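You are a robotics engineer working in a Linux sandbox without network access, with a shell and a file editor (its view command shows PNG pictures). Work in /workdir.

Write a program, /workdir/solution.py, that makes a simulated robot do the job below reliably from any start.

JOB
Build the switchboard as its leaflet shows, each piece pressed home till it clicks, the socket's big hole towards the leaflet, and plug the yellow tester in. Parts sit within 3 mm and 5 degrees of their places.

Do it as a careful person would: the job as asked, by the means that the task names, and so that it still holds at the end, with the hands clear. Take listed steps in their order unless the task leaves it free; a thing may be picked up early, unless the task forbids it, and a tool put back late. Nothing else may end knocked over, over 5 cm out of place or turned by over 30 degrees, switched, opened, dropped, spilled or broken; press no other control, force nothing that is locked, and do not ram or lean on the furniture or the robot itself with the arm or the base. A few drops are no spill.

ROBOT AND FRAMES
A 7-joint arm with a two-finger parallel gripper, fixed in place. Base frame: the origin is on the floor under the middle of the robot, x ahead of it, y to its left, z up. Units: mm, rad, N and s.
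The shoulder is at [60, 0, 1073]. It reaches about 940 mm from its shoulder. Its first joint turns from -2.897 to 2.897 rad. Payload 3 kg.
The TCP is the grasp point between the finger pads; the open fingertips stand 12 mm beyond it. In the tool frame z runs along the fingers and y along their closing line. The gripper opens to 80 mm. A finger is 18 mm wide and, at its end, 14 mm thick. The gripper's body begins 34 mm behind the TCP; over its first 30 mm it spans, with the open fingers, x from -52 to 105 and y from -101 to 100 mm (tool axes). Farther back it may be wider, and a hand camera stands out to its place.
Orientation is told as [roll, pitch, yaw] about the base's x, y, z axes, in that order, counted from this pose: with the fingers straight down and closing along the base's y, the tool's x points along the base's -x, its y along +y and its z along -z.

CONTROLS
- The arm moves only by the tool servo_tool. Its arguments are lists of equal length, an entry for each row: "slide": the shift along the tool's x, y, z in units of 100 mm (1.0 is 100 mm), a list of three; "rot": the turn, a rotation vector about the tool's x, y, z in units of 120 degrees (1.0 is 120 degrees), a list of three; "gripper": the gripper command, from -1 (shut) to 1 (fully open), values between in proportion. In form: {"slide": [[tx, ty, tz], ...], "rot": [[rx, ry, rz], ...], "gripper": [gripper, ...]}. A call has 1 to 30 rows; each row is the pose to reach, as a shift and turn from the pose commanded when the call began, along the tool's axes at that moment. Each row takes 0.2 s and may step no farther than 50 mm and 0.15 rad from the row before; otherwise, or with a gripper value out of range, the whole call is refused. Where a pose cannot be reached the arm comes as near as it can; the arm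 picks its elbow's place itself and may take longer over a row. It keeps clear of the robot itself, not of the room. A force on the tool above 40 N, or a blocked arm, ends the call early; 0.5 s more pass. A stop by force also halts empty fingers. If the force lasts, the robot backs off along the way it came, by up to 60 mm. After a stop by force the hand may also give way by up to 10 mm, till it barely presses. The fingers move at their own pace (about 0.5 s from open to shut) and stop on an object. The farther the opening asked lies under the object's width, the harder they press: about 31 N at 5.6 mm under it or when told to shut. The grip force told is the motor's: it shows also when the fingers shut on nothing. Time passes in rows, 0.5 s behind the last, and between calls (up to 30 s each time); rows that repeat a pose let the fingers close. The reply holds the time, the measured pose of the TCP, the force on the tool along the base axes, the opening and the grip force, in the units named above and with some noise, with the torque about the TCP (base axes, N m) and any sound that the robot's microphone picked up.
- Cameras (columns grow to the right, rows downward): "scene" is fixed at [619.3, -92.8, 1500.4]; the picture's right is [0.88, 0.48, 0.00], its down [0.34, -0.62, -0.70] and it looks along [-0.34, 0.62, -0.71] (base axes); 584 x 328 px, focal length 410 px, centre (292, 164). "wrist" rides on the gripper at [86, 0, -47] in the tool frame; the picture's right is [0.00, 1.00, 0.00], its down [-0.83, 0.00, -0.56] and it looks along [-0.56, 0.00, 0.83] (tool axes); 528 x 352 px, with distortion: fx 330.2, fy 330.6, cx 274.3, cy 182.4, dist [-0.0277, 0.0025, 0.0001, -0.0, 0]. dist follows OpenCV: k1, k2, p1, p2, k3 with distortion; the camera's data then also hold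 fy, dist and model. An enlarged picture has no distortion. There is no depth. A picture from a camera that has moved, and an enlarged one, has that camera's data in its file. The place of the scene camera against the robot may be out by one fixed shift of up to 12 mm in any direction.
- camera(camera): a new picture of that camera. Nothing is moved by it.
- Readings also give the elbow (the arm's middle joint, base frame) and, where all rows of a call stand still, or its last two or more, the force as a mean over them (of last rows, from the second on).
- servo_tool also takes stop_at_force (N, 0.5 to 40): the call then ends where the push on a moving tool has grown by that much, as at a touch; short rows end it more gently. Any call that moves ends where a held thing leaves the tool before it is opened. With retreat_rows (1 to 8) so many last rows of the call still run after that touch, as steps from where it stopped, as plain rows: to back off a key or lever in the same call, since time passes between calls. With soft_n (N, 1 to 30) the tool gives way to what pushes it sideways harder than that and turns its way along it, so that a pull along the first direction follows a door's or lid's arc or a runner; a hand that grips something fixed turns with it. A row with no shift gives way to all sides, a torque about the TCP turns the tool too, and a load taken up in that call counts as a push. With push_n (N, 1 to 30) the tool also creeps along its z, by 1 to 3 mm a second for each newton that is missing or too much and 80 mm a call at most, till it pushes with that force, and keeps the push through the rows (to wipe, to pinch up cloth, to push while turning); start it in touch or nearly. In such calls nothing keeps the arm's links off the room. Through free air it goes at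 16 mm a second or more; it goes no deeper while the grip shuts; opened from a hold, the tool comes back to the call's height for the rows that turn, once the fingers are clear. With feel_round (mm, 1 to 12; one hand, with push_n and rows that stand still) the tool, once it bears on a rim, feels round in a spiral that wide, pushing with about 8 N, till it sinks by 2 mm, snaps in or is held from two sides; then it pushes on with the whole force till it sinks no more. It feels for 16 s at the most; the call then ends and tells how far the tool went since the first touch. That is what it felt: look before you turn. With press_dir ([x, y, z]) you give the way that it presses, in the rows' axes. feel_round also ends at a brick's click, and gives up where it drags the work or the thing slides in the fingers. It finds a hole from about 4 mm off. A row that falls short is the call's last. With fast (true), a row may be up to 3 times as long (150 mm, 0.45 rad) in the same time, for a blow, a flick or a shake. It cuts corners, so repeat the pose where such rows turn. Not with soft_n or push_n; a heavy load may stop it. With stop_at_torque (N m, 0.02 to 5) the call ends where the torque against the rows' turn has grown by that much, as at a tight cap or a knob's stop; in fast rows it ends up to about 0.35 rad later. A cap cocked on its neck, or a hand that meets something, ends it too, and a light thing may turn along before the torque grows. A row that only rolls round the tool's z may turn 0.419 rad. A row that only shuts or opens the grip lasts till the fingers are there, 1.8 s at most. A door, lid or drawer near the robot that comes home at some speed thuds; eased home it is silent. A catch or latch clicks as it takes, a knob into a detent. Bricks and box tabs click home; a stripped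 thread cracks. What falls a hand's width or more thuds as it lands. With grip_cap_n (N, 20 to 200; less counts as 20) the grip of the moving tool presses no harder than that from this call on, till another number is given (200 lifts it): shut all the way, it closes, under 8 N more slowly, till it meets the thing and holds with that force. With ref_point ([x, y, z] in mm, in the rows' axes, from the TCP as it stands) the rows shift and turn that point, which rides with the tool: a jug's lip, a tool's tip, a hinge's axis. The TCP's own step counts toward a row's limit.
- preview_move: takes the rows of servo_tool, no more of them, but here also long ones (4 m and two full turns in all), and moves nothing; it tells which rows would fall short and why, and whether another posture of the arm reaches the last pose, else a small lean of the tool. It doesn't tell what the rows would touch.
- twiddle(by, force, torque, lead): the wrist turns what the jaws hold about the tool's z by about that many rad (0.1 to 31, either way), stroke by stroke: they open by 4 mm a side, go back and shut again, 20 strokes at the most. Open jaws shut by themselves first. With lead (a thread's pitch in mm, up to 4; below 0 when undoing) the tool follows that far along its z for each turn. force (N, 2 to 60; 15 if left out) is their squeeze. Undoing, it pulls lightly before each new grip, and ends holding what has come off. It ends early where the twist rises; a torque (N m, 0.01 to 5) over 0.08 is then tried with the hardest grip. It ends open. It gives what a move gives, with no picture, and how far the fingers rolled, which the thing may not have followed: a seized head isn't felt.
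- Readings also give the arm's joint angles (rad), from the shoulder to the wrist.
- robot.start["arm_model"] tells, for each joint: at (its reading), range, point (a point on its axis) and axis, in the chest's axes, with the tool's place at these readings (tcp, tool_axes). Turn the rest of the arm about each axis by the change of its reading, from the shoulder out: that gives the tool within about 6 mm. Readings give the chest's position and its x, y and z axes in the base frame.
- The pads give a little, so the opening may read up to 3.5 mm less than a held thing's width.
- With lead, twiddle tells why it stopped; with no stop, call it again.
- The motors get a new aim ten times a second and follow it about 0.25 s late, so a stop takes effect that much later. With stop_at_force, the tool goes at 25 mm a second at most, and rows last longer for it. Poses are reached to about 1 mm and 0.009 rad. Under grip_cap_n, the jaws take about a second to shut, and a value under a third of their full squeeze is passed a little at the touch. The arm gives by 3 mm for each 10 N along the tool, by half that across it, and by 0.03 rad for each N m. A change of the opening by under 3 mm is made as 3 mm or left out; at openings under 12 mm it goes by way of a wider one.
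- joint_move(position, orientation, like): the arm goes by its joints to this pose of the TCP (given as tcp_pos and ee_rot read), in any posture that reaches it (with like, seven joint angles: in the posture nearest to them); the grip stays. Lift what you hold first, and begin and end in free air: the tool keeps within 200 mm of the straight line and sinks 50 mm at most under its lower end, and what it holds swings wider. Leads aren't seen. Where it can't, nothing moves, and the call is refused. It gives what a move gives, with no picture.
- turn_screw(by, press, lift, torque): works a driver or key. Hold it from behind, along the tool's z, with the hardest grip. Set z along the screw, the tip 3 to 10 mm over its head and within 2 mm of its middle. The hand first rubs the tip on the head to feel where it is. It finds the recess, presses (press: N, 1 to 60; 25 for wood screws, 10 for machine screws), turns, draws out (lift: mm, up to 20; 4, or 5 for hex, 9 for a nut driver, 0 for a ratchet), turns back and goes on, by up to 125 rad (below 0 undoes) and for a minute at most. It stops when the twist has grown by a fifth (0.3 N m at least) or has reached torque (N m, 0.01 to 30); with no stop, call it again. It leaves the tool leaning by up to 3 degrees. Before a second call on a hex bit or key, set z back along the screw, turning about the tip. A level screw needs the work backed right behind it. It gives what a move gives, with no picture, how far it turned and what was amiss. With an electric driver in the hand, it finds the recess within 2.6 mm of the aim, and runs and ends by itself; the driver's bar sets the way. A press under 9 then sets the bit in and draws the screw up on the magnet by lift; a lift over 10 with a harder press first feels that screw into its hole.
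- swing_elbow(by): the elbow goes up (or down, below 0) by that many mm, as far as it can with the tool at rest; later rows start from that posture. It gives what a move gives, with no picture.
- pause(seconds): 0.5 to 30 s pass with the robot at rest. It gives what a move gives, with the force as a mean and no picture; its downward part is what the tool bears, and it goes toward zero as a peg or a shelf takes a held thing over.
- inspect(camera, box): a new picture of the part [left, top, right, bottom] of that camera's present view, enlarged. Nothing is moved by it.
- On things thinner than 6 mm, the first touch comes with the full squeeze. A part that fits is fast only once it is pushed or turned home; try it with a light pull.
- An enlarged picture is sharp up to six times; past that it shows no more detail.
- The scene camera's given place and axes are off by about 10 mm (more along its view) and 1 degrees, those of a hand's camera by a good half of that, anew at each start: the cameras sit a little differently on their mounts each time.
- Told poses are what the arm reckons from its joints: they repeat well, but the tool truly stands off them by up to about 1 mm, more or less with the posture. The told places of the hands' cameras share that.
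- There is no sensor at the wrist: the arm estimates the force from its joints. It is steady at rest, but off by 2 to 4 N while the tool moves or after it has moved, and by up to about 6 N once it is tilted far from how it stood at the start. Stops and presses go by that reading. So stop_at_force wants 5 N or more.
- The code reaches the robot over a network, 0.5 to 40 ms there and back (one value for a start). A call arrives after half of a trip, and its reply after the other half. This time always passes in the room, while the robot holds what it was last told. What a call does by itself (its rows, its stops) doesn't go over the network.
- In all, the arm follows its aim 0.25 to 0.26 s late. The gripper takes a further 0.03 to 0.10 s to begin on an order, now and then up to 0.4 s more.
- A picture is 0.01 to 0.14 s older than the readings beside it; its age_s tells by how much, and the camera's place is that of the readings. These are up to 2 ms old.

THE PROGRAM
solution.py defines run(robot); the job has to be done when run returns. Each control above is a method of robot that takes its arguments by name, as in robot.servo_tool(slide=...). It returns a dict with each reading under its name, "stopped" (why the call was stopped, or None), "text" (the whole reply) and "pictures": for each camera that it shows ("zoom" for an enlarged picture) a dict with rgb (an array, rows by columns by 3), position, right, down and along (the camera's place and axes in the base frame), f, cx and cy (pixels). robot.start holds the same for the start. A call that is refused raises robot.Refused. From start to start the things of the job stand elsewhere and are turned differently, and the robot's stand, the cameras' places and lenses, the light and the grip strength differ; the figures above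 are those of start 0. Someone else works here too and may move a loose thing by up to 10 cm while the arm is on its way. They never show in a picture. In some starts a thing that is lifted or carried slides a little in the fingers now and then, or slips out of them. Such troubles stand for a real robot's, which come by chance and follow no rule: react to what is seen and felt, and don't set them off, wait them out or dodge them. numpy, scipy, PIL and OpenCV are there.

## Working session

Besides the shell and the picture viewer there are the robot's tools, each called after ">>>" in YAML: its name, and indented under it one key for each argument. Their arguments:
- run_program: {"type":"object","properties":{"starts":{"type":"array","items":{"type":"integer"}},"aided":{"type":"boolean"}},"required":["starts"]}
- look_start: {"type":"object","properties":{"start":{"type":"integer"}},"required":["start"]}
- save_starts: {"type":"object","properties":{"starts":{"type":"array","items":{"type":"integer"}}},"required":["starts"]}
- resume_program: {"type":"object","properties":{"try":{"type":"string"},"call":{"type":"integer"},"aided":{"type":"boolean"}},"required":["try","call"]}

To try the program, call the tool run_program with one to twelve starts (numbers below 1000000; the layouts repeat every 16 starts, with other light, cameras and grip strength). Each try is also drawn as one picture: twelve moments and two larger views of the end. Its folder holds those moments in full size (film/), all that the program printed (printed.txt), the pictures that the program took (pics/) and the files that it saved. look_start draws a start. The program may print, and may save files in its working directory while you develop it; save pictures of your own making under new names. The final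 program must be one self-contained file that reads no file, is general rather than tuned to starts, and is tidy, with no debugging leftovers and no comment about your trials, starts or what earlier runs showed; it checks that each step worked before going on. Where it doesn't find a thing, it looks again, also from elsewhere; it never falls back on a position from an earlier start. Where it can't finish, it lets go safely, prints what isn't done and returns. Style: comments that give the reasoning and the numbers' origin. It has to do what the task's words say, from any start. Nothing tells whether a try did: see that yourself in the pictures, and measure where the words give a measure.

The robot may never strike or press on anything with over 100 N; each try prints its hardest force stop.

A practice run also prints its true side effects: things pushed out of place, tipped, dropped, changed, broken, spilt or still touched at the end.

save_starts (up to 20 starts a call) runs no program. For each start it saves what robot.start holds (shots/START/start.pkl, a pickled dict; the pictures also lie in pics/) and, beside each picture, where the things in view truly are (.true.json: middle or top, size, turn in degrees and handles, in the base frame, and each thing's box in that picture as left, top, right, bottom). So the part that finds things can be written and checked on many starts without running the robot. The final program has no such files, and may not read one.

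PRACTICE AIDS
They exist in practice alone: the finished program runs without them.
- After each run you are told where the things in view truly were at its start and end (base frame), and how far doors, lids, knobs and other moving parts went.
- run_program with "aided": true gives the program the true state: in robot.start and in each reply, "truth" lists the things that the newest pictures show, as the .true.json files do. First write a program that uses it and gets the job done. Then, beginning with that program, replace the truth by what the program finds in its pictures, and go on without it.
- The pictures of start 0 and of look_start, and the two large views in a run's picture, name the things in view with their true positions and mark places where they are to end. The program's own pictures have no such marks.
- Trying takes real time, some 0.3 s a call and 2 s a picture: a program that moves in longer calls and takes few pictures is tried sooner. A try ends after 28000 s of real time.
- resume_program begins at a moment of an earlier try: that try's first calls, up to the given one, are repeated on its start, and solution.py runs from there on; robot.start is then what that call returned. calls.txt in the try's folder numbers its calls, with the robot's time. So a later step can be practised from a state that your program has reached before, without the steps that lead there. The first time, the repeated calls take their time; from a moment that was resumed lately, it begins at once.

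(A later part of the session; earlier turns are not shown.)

```bash
cd /workdir; grep -A40 "PICK cover" runs/021_start43/verbose.txt | cut -c1-160; echo; grep -vE "confirm|  w |--- state|examine tester" runs/021_start32/verbose.txt | cut -c1-140
```

```text
456 p41 PICK cover [299. -52.   9.] tilt 4 y w22 l-7 d5.5 o28
465 p42  confirm 1.5mm 1.1d sup 0.79 share 0.78 
472 p42  w 21.8
472 p42 MOUNT
486 p43  inhand [-0.4 -0.   0.3] [-1.6 -0.1 -0. ] sup 0.93 [0.4 0.5 0.3] 0.64
492 p43 PRESS cover
499 p43  HEARD  snap
500 p43  press [] [ 0.2  0.1 -1.1] z 25.3 clicks 9
501 p43 --- state
501 p43 PICK tester [-117.   69.   22.] tilt 15 x w42 l7 d16 o56
511 p44  confirm 2.0mm 1.4d sup 0.78 share 0.84 
518 p44  HEARD  pop
518 p44  w 41.6
518 p44 MOUNT
525 p45  inhand [ 0.  -0.   0.2] [ 0.3 -0.1 -0.5] sup 0.82 [-0.5 -0.1  0.2] 0.43
529 p45  feel short [ 1.   0.6 16.9] STOP
530 p45  HEARD  snap
530 p45  STOPPED stopped in row 8: it sank and bears again, or is held from two sides; the commanded pose is now the measured one
531 p45  press ['feel_round'] [  1.    1.  -14.3] z 37.9 clicks 10
533 p45 PRESS tester
543 p45  press [] [ 0.5  0.4 -0.2] z 55.1 clicks 10
544 p45 BACKOUT
545 p45 PRINT The switchboard is built.
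545 p45 peak MB 461 cpu 76

33 p8  feel short [-0.1 -0.6  5.5] STOP
48 p11 MAP missing []
48 p11 PICK tester [99. 67. 27.] tilt 11 y w42 l-7 d6.5 o56
64 p12 LAY [ 138. -212.   20.]
71 p13  inhand [0.2 0.  0.3] [-0.6  0.3 -0.4] sup 0.67
75 p13  feel short [ 0.2 -0.3  3.5] STOP
77 p13 PICK grid [-234.   -2.   16.] tilt 0 x w48 l-7 d5 o52
89 p14 MOUNT
97 p15  inhand [1.  0.  0.9] [ 0.  -0.9  0. ] sup 0.79 [1.4 0.8 0.6] 0.58
101 p15  feel short [-0.4 -0.1  3.3] STOP
102 p15  HEARD  snap
103 p15  press ['soft_n'] [ 0.5  0.1 -4. ] z 13.1 clicks 1
105 p15 PICK first light switch [-133.   90.   16.] tilt 1 x w22 l14 d13 o36
120 p16  STOPPED stopped in row 7: the held thing left the tool; the commanded pose is now the measured one
120 p16  feel short [-0.1 -0.1  0. ] STOP
120 p16 PRINT Looking again: the first light switch is not properly in the fingers
120 p16 BACKOUT
156 p25 MAP missing []
156 p25 PICK first light switch [-132.   90.   17.] tilt 0 x w22 l14 d13 o36
171 p26 LAY [-105. -245.    0.]
178 p27  inhand [-0.2 -0.  -0.1] [-0.3 -0.5 -0.2] sup 0.70
182 p27  feel short [-0.1 -0.4  2.4] STOP
184 p27 PICK first light switch [-105. -245.   18.] tilt 0 y w45 l0 d6.5 o59
195 p28 MOUNT
197 p28  STOPPED the held thing left the tool; the commanded pose is now the measured one
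197 p28 PRINT Looking again: a move was stopped: the held thing left the tool; the commanded pose is now the measured one
197 p28 BACKOUT
217 p34 MAP missing ['tester']
217 p34 PICK first light switch [-109. -228.   16.] tilt 1 y w45 l0 d6.5 o59
228 p35 MOUNT
236 p36  inhand [ 0.1 -0.   0. ] [ 0.3 -0.2  0.1] sup 0.66 [ 0.5 -0.1  0.2] 0.78
240 p36  feel short [ 0.6  0.  15.4] STOP
241 p36  HEARD  snap
241 p36  STOPPED stopped in row 8: it sank and bears again, or is held from two sides; the commanded pose is now the measured one
242 p36  press ['feel_round'] [  0.3   0.3 -14.5] z 19.9 clicks 2
244 p36 PRINT Looking again: there is no way to take the second light switch
244 p36 BACKOUT
278 p45 MAP missing []
278 p45 PRINT Looking again: there is no way to take the second light switch
278 p45 BACKOUT
327 p57  examine pilot lamp [-52. -73.  12.] tilt 85 5.4mm 1.1d
339 p60  examine power switch [  12. -189.   12.] tilt 84 3.1mm 2.0d
348 p63  examine circuit breaker [-167. -169.   11.] tilt 85 5.0mm 8.9d
348 p63 MAP missing []
348 p63 PRINT Looking again: there is no way to take the second light switch
348 p63 BACKOUT
385 p72 MAP missing []
385 p72 PICK second light switch [319. -31.  11.] tilt 82 y w45 l30 d19 o59
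398 p73 LAY [ 208. -210.   10.]
402 p74  inhand [0.1 0.  0.3] [ 0.1 -0.5  0.4] sup 0.60
406 p74  feel short [0.2 0.2 2.4] STOP
408 p74 PICK second light switch [ 225. -215.   12.] tilt 86 y w45 l-20 d19 o59
420 p75 LAY [ 228. -213.    2.]
425 p76  inhand [ 0.3 -0.   0.1] [-0.2  0.1  0.3] sup 0.67
431 p76 PICK second light switch [ 228. -214.   19.] tilt 0 y w45 l0 d6.5 o59
442 p77 MOUNT
452 p78  inhand [-0.4  0.  -0.1] [0.5 0.2 0.3] sup 0.72 [0.1 0.3 0.4] 0.81
456 p78  feel short [ 0.3  0.3 21.4] STOP
457 p78  HEARD  snap
457 p78  STOPPED stopped in row 8: it sank and bears again, or is held from two sides; the commanded pose is now the measured one
458 p78  press ['feel_round'] [  0.2  -0.1 -20. ] z 19.9 clicks 3
460 p78 PICK bell button [-75. 111.  17.] tilt 1 x w22 l14 d10 o36
472 p79 LAY [  75. -125.    0.]
478 p80  inhand [-0.4 -0.  -0. ] [-0.3 -0.4 -0.1] sup 0.74
482 p80  feel short [-0.4  0.4  2.8] STOP
484 p80 PICK bell button [  74. -125.   18.] tilt 0 y w45 l0 d6.5 o59
496 p81 MOUNT
503 p82  inhand [-0.1  0.   0.1] [-0.3  0.1 -0.1] sup 0.75 [0.2 0.7 0.6] 0.80
507 p82  feel short [ 0.1  0.6 13.4] STOP
508 p82  HEARD  snap
508 p82  STOPPED stopped in row 8: it sank and bears again, or is held from two sides; the commanded pose is now the measured one
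509 p82  press ['feel_round'] [ -0.5   0.  -12.5] z 19.8 clicks 4
511 p82 PICK circuit breaker [-167. -169.    9.] tilt 86 y w45 l-14 d19 o59
523 p83 LAY [-131. -215.    2.]
532 p84  inhand [-0.1 -0.  -0. ] [ 0.1 -0.  -0.3] sup 0.78
538 p84 PICK circuit breaker [-131. -215.   17.] tilt 0 y w45 l0 d6.5 o59
550 p85 MOUNT
557 p86  inhand [0.1 0.  3.8] [0.3 0.1 0.1] sup 0.70 [0.2 0.7 0.5] 0.80
561 p86  feel short [-0.1  0.3 13.3] STOP
562 p86  HEARD  snap
562 p86  STOPPED stopped in row 8: it sank and bears again, or is held from two sides; the commanded pose is now the measured one
563 p86  press ['feel_round'] [ -1.1   0.9 -16.6] z 20.4 clicks 5
565 p86 PICK pilot lamp [-52. -74.  11.] tilt 86 y w45 l-14 d19 o59
578 p87 LAY [-106. -212.    2.]
584 p88  inhand [-0.  0. -0.] [0.5 0.  0.1] sup 0.76
590 p88 PICK pilot lamp [-106. -212.   17.] tilt 0 y w45 l0 d6.5 o59
602 p89 MOUNT
611 p90  inhand [-0.5  0.   3.4] [ 0.3 -0.6  0. ] sup 0.74 [0.4 0.3 0.4] 0.79
615 p90  feel short [-0.2 -0.4 12.5] STOP
616 p90  HEARD  snap
616 p90  STOPPED stopped in row 8: it sank and bears again, or is held from two sides; the commanded pose is now the measured one
617 p90  press ['feel_round'] [  0.2   0.9 -13.6] z 20.6 clicks 6
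619 p90 PICK power switch [  13. -189.   10.] tilt 84 y w45 l-14 d16 o59
631 p91 LAY [  12. -187.    2.]
636 p92  inhand [-0.   0.  -0.1] [ 0.2  0.  -0.1] sup 0.67
642 p92 PICK power switch [  12. -186.   18.] tilt 0 y w45 l0 d6.5 o59
653 p93 MOUNT
664 p94  inhand [ 1.9 -0.  -2.9] [0.5 0.3 0.6] sup 0.67 [-0.5  0.3  0.6] 0.87
668 p94  feel short [ 0.7 -1.4 24.7] STOP
669 p94  HEARD  snap
669 p94  STOPPED stopped in row 8: it sank and bears again, or is held from two sides; the commanded pose is now the measured one
670 p94  press ['feel_round'] [  2.3  -0.1 -21.2] z 20.3 clicks 7
672 p94 PICK socket [ 13. 107.  16.] tilt 1 x w45 l7 d19 o52
684 p95 LAY [  45. -155.   -0.]
690 p96  inhand [-0.2 -0.  -0.1] [ 0.   0.3 -0.3] sup 0.87
694 p96  feel short [-0.1  0.4  2.6] STOP
696 p96 PICK socket [  45. -155.   16.] tilt 0 y w45 l0 d6.5 o59
712 p97 MOUNT
718 p97  STOPPED the held thing left the tool; the commanded pose is now the measured one
718 p97 PRINT Looking again: a move was stopped: the held thing left the tool; the commanded pose is now the measured one
718 p97 BACKOUT
752 p106 MAP missing []
752 p106 PRINT Looking again: there is no way to take the socket
752 p106 BACKOUT
790 p115 MAP missing ['socket']
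790 p115 PRINT Looking again: the socket is not to be seen
790 p115 BACKOUT
838 p127  examine socket [ 136. -454.   30.] tilt 22 16.6mm 101.3d
838 p127 MAP missing []
838 p127 PRINT Looking again: there is no way to take the socket
838 p127 BACKOUT
872 p136 MAP missing ['socket']
872 p136 PRINT Looking again: the socket is not to be seen
872 p136 BACKOUT
917 p148  examine socket [-76.  31.  22.] tilt 135 11.7mm 89.9d
917 p148 MAP missing []
917 p148 PRINT Looking again: there is no way to take the socket
917 p148 BACKOUT
918 p148 PRINT Not done: socket, cover, tester
918 p148 peak MB 498 cpu 380
```

View /workdir/runs/021_start32/film.png

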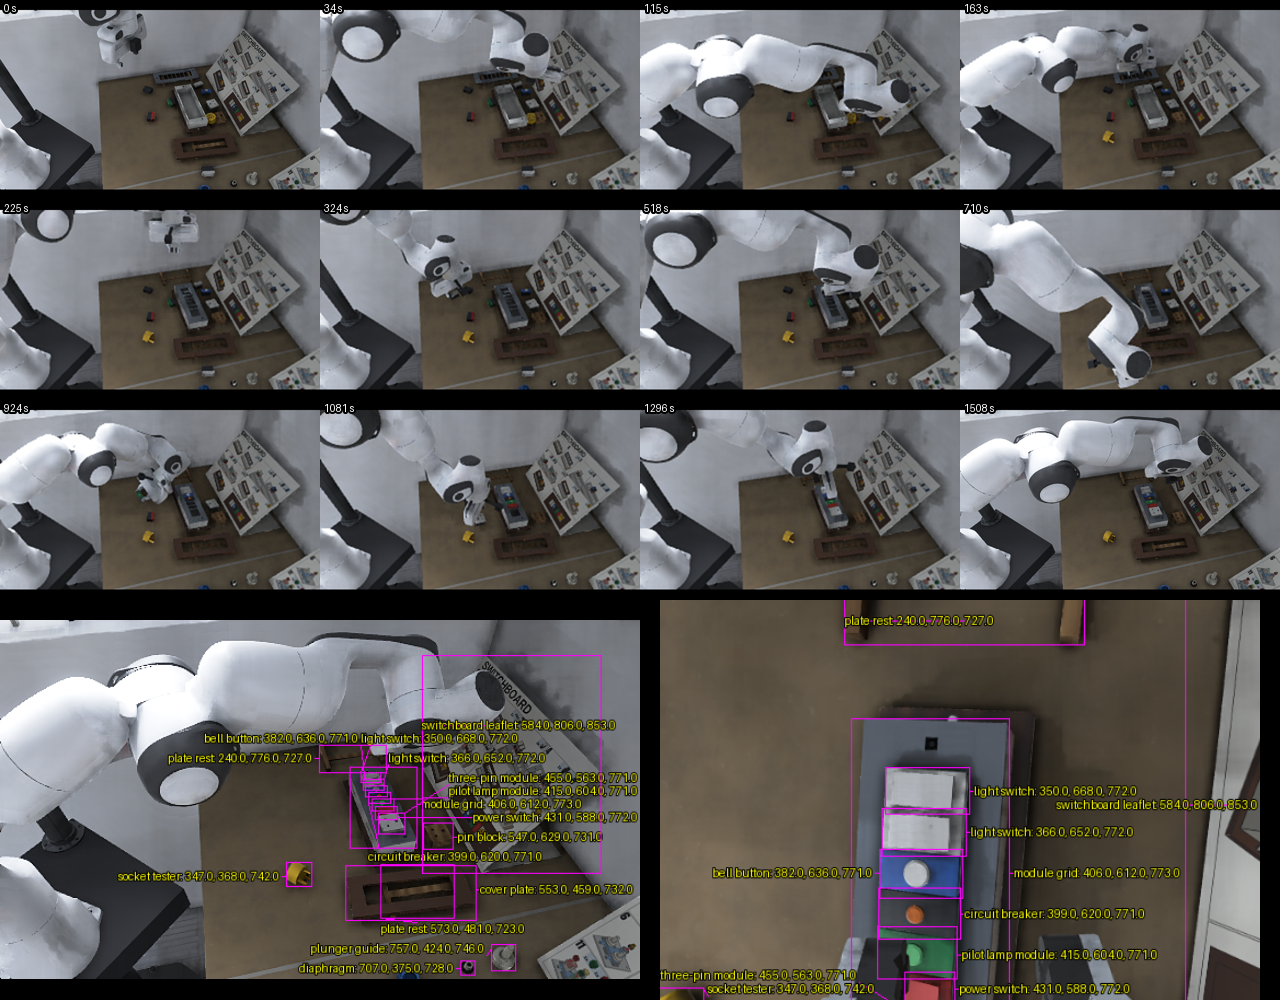

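```bash
cd /workdir; wc -l src/*.py; cat src/l_job.py
```

```text
   185 src/a_geom.py
    59 src/b_shapes.py
   216 src/c_fit.py
   105 src/d0_box.py
   103 src/d1_colour.py
   220 src/d2_find.py
   188 src/e_arm.py
   183 src/f_scene.py
   111 src/g_hand.py
   115 src/h_pilot.py
   317 src/i_grips.py
   147 src/j_look.py
   259 src/k_handle.py
   133 src/l_job.py
  2341 total


# ======================================================================
# The job
# ======================================================================
class Job:
    """Decides what to do next, from the scene as it is known."""
    AWKWARD = 4.0           # a pick that costs more has under 4.5 mm of room and a poor hold
    RISKY = 7.0             # and here next to no room; only then is a shove the surer way
    MOST_STEPS = 70         # ten parts, at the worst shoved, turned twice and mounted, and as many mishaps
    MOST_TROUBLES = 5       # in a row

    def __init__(self, robot):
        self.hand = Hand(robot)
        self.pilot = Pilot(self.hand)
        self.eyes = Surveyor(self.hand, self.pilot)
        self.handler = Handler(self.hand, self.pilot, self.eyes)

    @property
    def scene(self):
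        return self.eyes.scene

    def loose(self):
        return [part for part in self.scene.parts if not part.mounted and part.T is not None]

    def planner(self, part, without=(), extra=()):
        return Planner(self.pilot, self.scene, part, self.scene.terrain([part, *without], extra))

    def must_go_early(self, part):
        """Whether the growing board would run into the part, or bar the hand from it."""
        scene = self.scene
        x, y, z = np.abs(apply(inv(scene.table) @ part.T, part.shape.points)).T
        if ((x < COVER.high[0] + 4) & (y < COVER.high[1] + 4) & (z > BOX_HEIGHT - 6)).any():
            return True
        board = [(other.shape, scene.board @ other.seat) for other in scene.parts[:scene.parts.index(part)]]
        later = self.planner(part, self.loose(), board).ease()
        return later > self.RISKY or (later > self.AWKWARD and later > self.planner(part, self.loose()).ease() + 1)

    def in_seat(self, part):
        """The seat pose that the part lies in without being home, if it does."""
        for seat in self.scene.seats(part):
            x, y, z = (inv(seat) @ part.T)[:3, 3]
            if np.hypot(x, y) < 2.5 and z < 12 and apart(seat, part.T)[1] < 0.15:
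                return seat
        return None

    def choose(self, part, may_mount, waiting=()):
        """The next step for the part, or for a neighbour that is in its way, as a function to call."""
        if part.shape is TESTER and not part.examined:      # how it has rolled shows only close up
            return lambda: self.eyes.recheck(part)
        planner = self.planner(part)
        ease = planner.ease()
        move = (may_mount and planner.mount(part.T)) or planner.shift_over()
        if move is None or ease > self.AWKWARD:
            shove = planner.shove(ease) if part.shape not in REST_HEIGHT and (move is None or ease > self.RISKY) else None
            limit = shove.cost if shove else ease if move else np.inf
            relief = {other: 1.5 + self.planner(part, [other]).ease() for other in self.loose()
                      if other not in (part, *waiting) and other.shape not in REST_HEIGHT
                      and np.linalg.norm(other.middle - part.middle) < part.shape.radius + 100}
            for other in sorted(relief, key=relief.get):
                step = relief[other] < limit and self.choose(other, False, (*waiting, part))
                if step:
                    return step
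            if shove:
                return lambda: self.handler.shove(shove) if part.examined else self.eyes.recheck(part)
        return move and (lambda: self.carry_out(move))

    def carry_out(self, move):
        planned = move.goal @ inv(move.part.T) @ move.grip.tool(move.part.T)
        if not self.handler.pick(move.part, move.grip):
            return
        if move.mounts:
            self.handler.mount(move.goal)
        else:
            self.handler.set_down(move.goal, planned)

    def next_step(self):
        part = self.undone()[0]
        if part.shape is GRID:
            for other in self.loose():
                step = other.shape not in REST_HEIGHT and self.must_go_early(other) and self.choose(other, False)
                if step:
                    return step
        if part.T is None:
            raise Trouble(f'the {part.name} is not to be seen')
        seat = self.in_seat(part)
        if seat is not None and part.presses < 2:
            return lambda: self.handler.press_home(part, seat)
        step = self.choose(part, True)
        if not step:
            raise Trouble(f'there is no way to take the {part.name}')
        return step

    def undone(self):
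        return [part for part in (self.scene.parts if self.scene else kit()) if not part.mounted]

    def work(self):
        """Step by step; after any trouble the hand gets clear and the table is looked at anew."""
        troubles = 0            # since the last step that went well
        for _ in range(self.MOST_STEPS):
            if not self.undone() or troubles > self.MOST_TROUBLES:
                return
            try:
                if not self.eyes.ready:
                    self.eyes.first_look(troubles)
                elif troubles:
                    self.handler.back_out()
                    self.eyes.survey(troubles - 1)
                self.handler.aim = None
                self.next_step()()
                troubles = 0
            except (Trouble, self.hand.robot.Refused) as trouble:
                print('Looking again:', trouble)
                troubles += 1
                if self.handler.aim is not None:
                    self.scene.setbacks.append(self.handler.aim)

    def withdraw(self):
        """Put down what is still held, and lift the hand clear."""
        try:
            self.handler.back_out()
        except (Trouble, self.hand.robot.Refused):
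            self.handler.let_go()


def run(robot):
    job = Job(robot)
    try:
        job.work()
    finally:
        job.withdraw()
        undone = ', '.join(part.name for part in job.undone())
        print('Not done: ' + undone if undone else 'The switchboard is built.')
```

```bash
cd /workdir; cat src/k_handle.py
```

```text
# ======================================================================
# Handling
# ======================================================================
class Handler:
    """Picks, sets down and mounts parts; every step is checked, and raises Trouble if it failed."""
    HOVER = 45.0            # from here the camera has the part in the middle of its picture
    PUSH = 30.0             # the firmest push that a push fit is said to need
    # How far a part hangs over its seat for the last look: just clear of all it has to enter.
    LAST_LOOK = {GRID: 12.0, COVER: 24.0, TESTER: 28.0}
    # Nearer to its seat than this a part has entered it, and stays there when it is let go.
    ENTERED = {GRID: 3.5, COVER: 5.0, TESTER: 12.0}
    # Openings at which both fingertips bear on a part's rim and on no button or lamp, and that rim's height.
    PRESS_ON = {GRID: (50.0, GRID_TOP), COVER: (55.0, COVER.high[2]), TESTER: (22.0, TESTER_TOP)}
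    HOME = 1.0              # what the arm can be off by; a part that stands no higher is home

    def __init__(self, hand, pilot, eyes):
        self.hand, self.pilot, self.eyes = hand, pilot, eyes
        self.held = self.grip = self.hold = None        # the part, its pinch and its pose in tool axes
        self.taken_at = None                            # the tool pose at which it was taken up
        self.aim = None                                 # the tool pose that the present step works at
        self.claimed = 0                                # the clicks that the mounted parts account for

    @property
    def scene(self):
        return self.eyes.scene

    @property
    def clicked(self):
        return self.hand.clicks > self.claimed

    def rise(self, height):
        self.pilot.go(raised(self.hand.T, height), step=10)

    def pick(self, part, grip):
        """Take the part up; tells False, having touched nothing, if it lies otherwise than was thought."""
        hand, pilot = self.hand, self.pilot
        pilot.terrain, self.aim = self.scene.terrain(), grip.tool(part.T)
        hand.set_opening(grip.opening)
        pilot.travel(grip.tool(part.T, self.HOVER))
        if not self.eyes.confirm(part):
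            if part.examined:
                raise Trouble(f'the {part.name} is not where it was')
            self.eyes.recheck(part)
            return False
        above, tool = grip.tool(part.T, grip.depth + 6), grip.tool(part.T)
        if hand.feel(above, 4) < 2.5:
            hand.settle(above)
            hand.feel(tool)
        if apart(hand.T, tool)[0] > 2.5:
            raise Trouble(f'the hand met something on the way to the {part.name}')
        hand.set_opening(grip.width - 10)       # twice what the full squeeze needs
        self.held, self.grip, self.taken_at = part, grip, tool
        self.hold = shift(y=-(inv(hand.T) @ tool)[1, 3]) @ inv(hand.T) @ part.T       # the jaws centre it
        if not self.grips_well():
            self.release()
            raise Trouble(f'the fingers missed the {part.name}')
        pilot.terrain, pilot.load = self.scene.terrain([part]), apply(self.hold, part.shape.points)
        if hand.feel(pose(grip.tool(part.T, 35)[:3, 3] - tool[:3, 3]) @ hand.T, 5, 15) > 5:
            raise Trouble(f'the {part.name} is caught, or has slipped')
        self.check_grip()
        return True

    def grips_well(self):
        """The pads give, so a held part reads up to 3.5 mm thinner than it is."""
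        return -4 < self.hand.opening - self.grip.width < 2.5

    def check_grip(self):
        if not self.grips_well():
            raise Trouble(f'the {self.held.name} is not properly in the fingers')

    def release(self):
        part = self.held
        part.T, part.examined = self.hand.T @ self.hold, False
        self.hand.set_opening(self.grip.opening)
        self.held, self.pilot.load = None, np.zeros((0, 3))
        self.rise(self.HOVER)

    def _fit_held(self, view):
        """Between flat pads a part can only slide, and turn about the closing line; a round one also rolls.

        One picture tells such moves badly from each other. So the part is taken to be where it was
        gripped, or else to have slid the way its weight pulled, unless that is clearly not so.
        """
        tool, shape = self.hand.T, self.held.shape
        rolls, play = ((0, -0.2, 0.2), 0.1) if shape is TESTER else ((0,), 0.03)

        def fitted(hold, axes=LEVEL, across=0.7, along=0.7, twist=0.015):
            fit = Fit(shape, tool @ hold, (across, 0.15, along, play, twist, play), (tool @ axes)[:3, :3])
            fit_edges([fit], [view], (3, 1.5, 1, 0.6))
            return fit

        def merit(fit):
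            return fit.shown * (fit.support - 0.3)

        fit = fitted(self.hold)
        if fit.support < 0.6:
            pulls = [turn('y', np.arctan2(-T[2, 0], -T[2, 2])) for T in (self.taken_at, tool)]
            slid = max((fitted(pose(way * axes[:3, 2]) @ self.hold, axes, along=2)
                        for axes in pulls for way in (2, 4.5, 7, 10)), key=merit)
            if slid.support > fit.support + 0.1 and merit(slid) > merit(fit):
                fit = slid
        if fit.support < 0.35:
            slides = (0, -4, 4, -10, 10)
            moved = max((fitted(shift(x, 0, z) @ turn('y', angle) @ self.hold @ turn('z', roll), LEVEL, 4, 4, 0.12)
                         for x, z, angle, roll in itertools.product(slides, slides, (0, -0.15, 0.15, -0.4, 0.4), rolls)),
                        key=merit)
            if moved.support > 0.55:
                fit = fitted(inv(tool) @ moved.T)
        return fit

    def look_in_hand(self, target=None):
        """Measure how the part sits in the fingers; with a target on the board, also the board's
        pose in the same picture, so that the camera's errors cancel. Gives the board's pose."""
        hand, scene, part = self.hand, self.scene, self.held
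        self.check_grip()
        poses = [hand.T @ self.hold] + ([] if target is None else [target])
        view = self.eyes.picture(np.vstack([apply(T, part.shape.corners) for T in poses]), 15)
        fits = [self._fit_held(view)]
        if target is not None:
            fits.append(Fit(scene.built(), scene.board, (1, 1, 0.7, 0.003, 0.003, 0.005)))
        fit_edges(fits, [view], (2, 1.2, 0.8, 0.6), lens=hand.lens)
        hand.lens.error = hand.lens.expected.copy()
        if fits[0].support < 0.3:
            raise Trouble(f'the {part.name} has shifted in the fingers')
        self.hold = inv(hand.T) @ fits[0].T
        self.pilot.load = apply(self.hold, part.shape.points)
        return fits[-1].T

    def has_room(self, T):
        """Whether the hand can bring the held part to T; the part may sit otherwise than was planned."""
        tool, terrain = T @ inv(self.hold), self.pilot.terrain
        return (terrain.room(HAND_SKIN, tool) >= 1.5 and terrain.lowest(HAND.corners, tool) >= 1
                and self.pilot.posture(tool) is not None)

    def lower(self, goal, slack):
        """Lower the held part till it touches, at most `slack` mm over its goal, and let it go."""
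        part = self.held
        if self.hand.feel(raised(goal, -2) @ inv(self.hold), 1.2, 5) > slack + 2:
            raise Trouble(f'the {part.name} met something on its way to the table')
        self.release()
        part.T = landed(part.shape, part.T, self.scene.table[2, 3])

    def set_down(self, goal, planned):
        """Set the held part down, righted from the planned tool pose as far as the hand has room to."""
        self.aim = planned
        self.pilot.travel(raised(planned, 30))
        self.look_in_hand()
        for share in (1, 0.5, 0):
            T = between(planned @ self.hold, goal, share)
            T = raised(T, -self.pilot.terrain.lowest(self.held.shape.corners, T))
            if self.has_room(T):
                self.hand.settle(raised(T @ inv(self.hold), 12))
                return self.lower(T, 6)
        raise Trouble(f'the {self.held.name} has turned too far in the fingers')

    def mount(self, seat):
        """Bring the held part into its seat and press it home."""
        hand, part = self.hand, self.held
        on_board = inv(self.scene.board) @ seat
        lift, entered = self.LAST_LOOK.get(part.shape, 36.0), self.ENTERED.get(part.shape, 9.0)
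        self.aim = seat @ inv(self.hold)
        self.pilot.travel(raised(self.aim, lift))
        for _ in range(3):
            hand.settle(raised(seat, lift) @ inv(self.hold))
            seat = self.look_in_hand(seat) @ on_board
            if not self.has_room(seat):
                raise Trouble(f'the {part.name} has turned too far in the fingers')
            tool = seat @ inv(self.hold)
            hand.settle(raised(tool, lift - 4))
            if part.shape is COVER:
                # The inner finger stops just short of the modules; the cover drops the rest of the way.
                fingers = apply(tool, self.grip.points())
                hand.feel(raised(tool, self.pilot.terrain.sunk(fingers) + 0.7), 1.5, 5)
                self.check_grip()
                break
            hand.feel(raised(tool, -1), 1.5)
            self.check_grip()
            on_rim = hand.T[2, 3] - tool[2, 3] > entered
            deepest = hand.press(self.PUSH, **({'feel_round': 3} if on_rim else {'soft_n': 3}))
            if self.clicked or deepest[2, 3] - tool[2, 3] < entered:
                break
            self.rise(tool[2, 3] + lift - hand.T[2, 3])
        else:
            raise Trouble(f'the {part.name} does not go in')
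        self.release()
        part.T, part.presses = seat, 0
        if not self.clicked or part.shape is TESTER:
            self.press_home(part, seat)
        self.done(part, self.scene.board @ on_board)

    def done(self, part, seat):
        part.T, part.mounted, self.claimed = seat, True, self.hand.clicks

    def press_home(self, part, seat):
        """Press a part that lies in its seat with the fingertips. One that stays silent only counts
        as home the second time, when it has been looked at in between."""
        hand, pilot = self.hand, self.pilot
        straddle, height = self.PRESS_ON.get(part.shape, (37.0, FLANGE[1]))
        pilot.terrain = self.scene.terrain()
        tool = pilot.either_way(seat @ shift(z=height + TIP) @ DOWN)
        part.presses += 1
        hand.set_opening(straddle)
        pilot.travel(raised(tool, 30))
        hand.settle(raised(tool, 18))
        if hand.feel(raised(tool, -1), 1.5) > 5 and part.shape is COVER:
            hand.press(10, feel_round=3)        # a rail has caught on the modules' ends; rub it off them
        proud = hand.press(self.PUSH)[2, 3] - tool[2, 3]
        self.rise(self.HOVER)
        if not (proud < 3 * self.HOME if self.clicked else proud < self.HOME and part.presses > 1):
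            raise Trouble(f'the {part.name} does not click home')
        self.done(part, seat)

    def shove(self, shove):
        """Shift a part over the table with the shut fingers, and look where it has got to."""
        hand, pilot, part, tool = self.hand, self.pilot, shove.part, shove.tool
        pilot.terrain, self.aim = self.scene.terrain(), tool
        hand.set_opening(0)
        pilot.travel(raised(tool, self.HOVER))
        part.shoves += 1
        goal, slack = (raised(tool, -4), 8) if shove.on_top else (tool, 2)
        if hand.feel(goal, 2, 5) > slack:
            raise Trouble(f'the hand met something on the way to the {part.name}')
        if shove.on_top:
            hand.line(raised(hand.T, -2))       # some 7 N, by how the arm gives
        start, ahead = hand.T, unit(shove.way)
        hand.feel(pose(shove.way + shove.GAP * ahead) @ start, 3, 12)
        moved = (hand.T - start)[:3, 3] * [1, 1, 0]
        hand.line(pose(2 * (UP if shove.on_top else -ahead)) @ hand.T)
        self.rise(self.HOVER)
        part.T = pose((0.5 if shove.on_top else 0.9) * moved) @ part.T      # it slips or rolls under the fingers
        self.eyes.recheck(part)

    def back_out(self):
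        """After trouble: get clear, and lay what is still in the fingers on a free part of the table."""
        hand, pilot, part = self.hand, self.pilot, self.held
        hand.feel(raised(hand.T, self.HOVER), 5, 20)
        if part is None or hand.opening < hand.asked + 1.5:
            self.held, pilot.load = None, np.zeros((0, 3))
            return
        planner, G = Planner(pilot, self.scene, part, pilot.terrain), inv(self.hold)
        stances = [planner.stance(self.grip, G, rank)[1] for rank in planner.stances()]
        for stance in stances + [pose(R=(T @ self.hold)[:3, :3]) for T in (hand.T, DOWN)]:
            goal = None if stance is None else planner.lay(self.grip, G, stance, hand.T[:3, 3])[1]
            if goal is not None:
                self.aim = goal @ G
                pilot.travel(raised(self.aim, 30))
                self.lower(goal, 22)        # it may hang otherwise than is known
                return
        raise Trouble(f'there is no room to put the {part.name} down')

    def let_go(self):
        """The last resort: lower what is held till it touches, and leave it there."""
        hand = self.hand
        if self.held is not None:
            hand.feel(raised(hand.T, self.scene.table[2, 3] + TIP - hand.T[2, 3]), 5)
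            hand.set_opening(self.grip.opening)
        hand.feel(raised(hand.T, self.HOVER), 5, 20)
```

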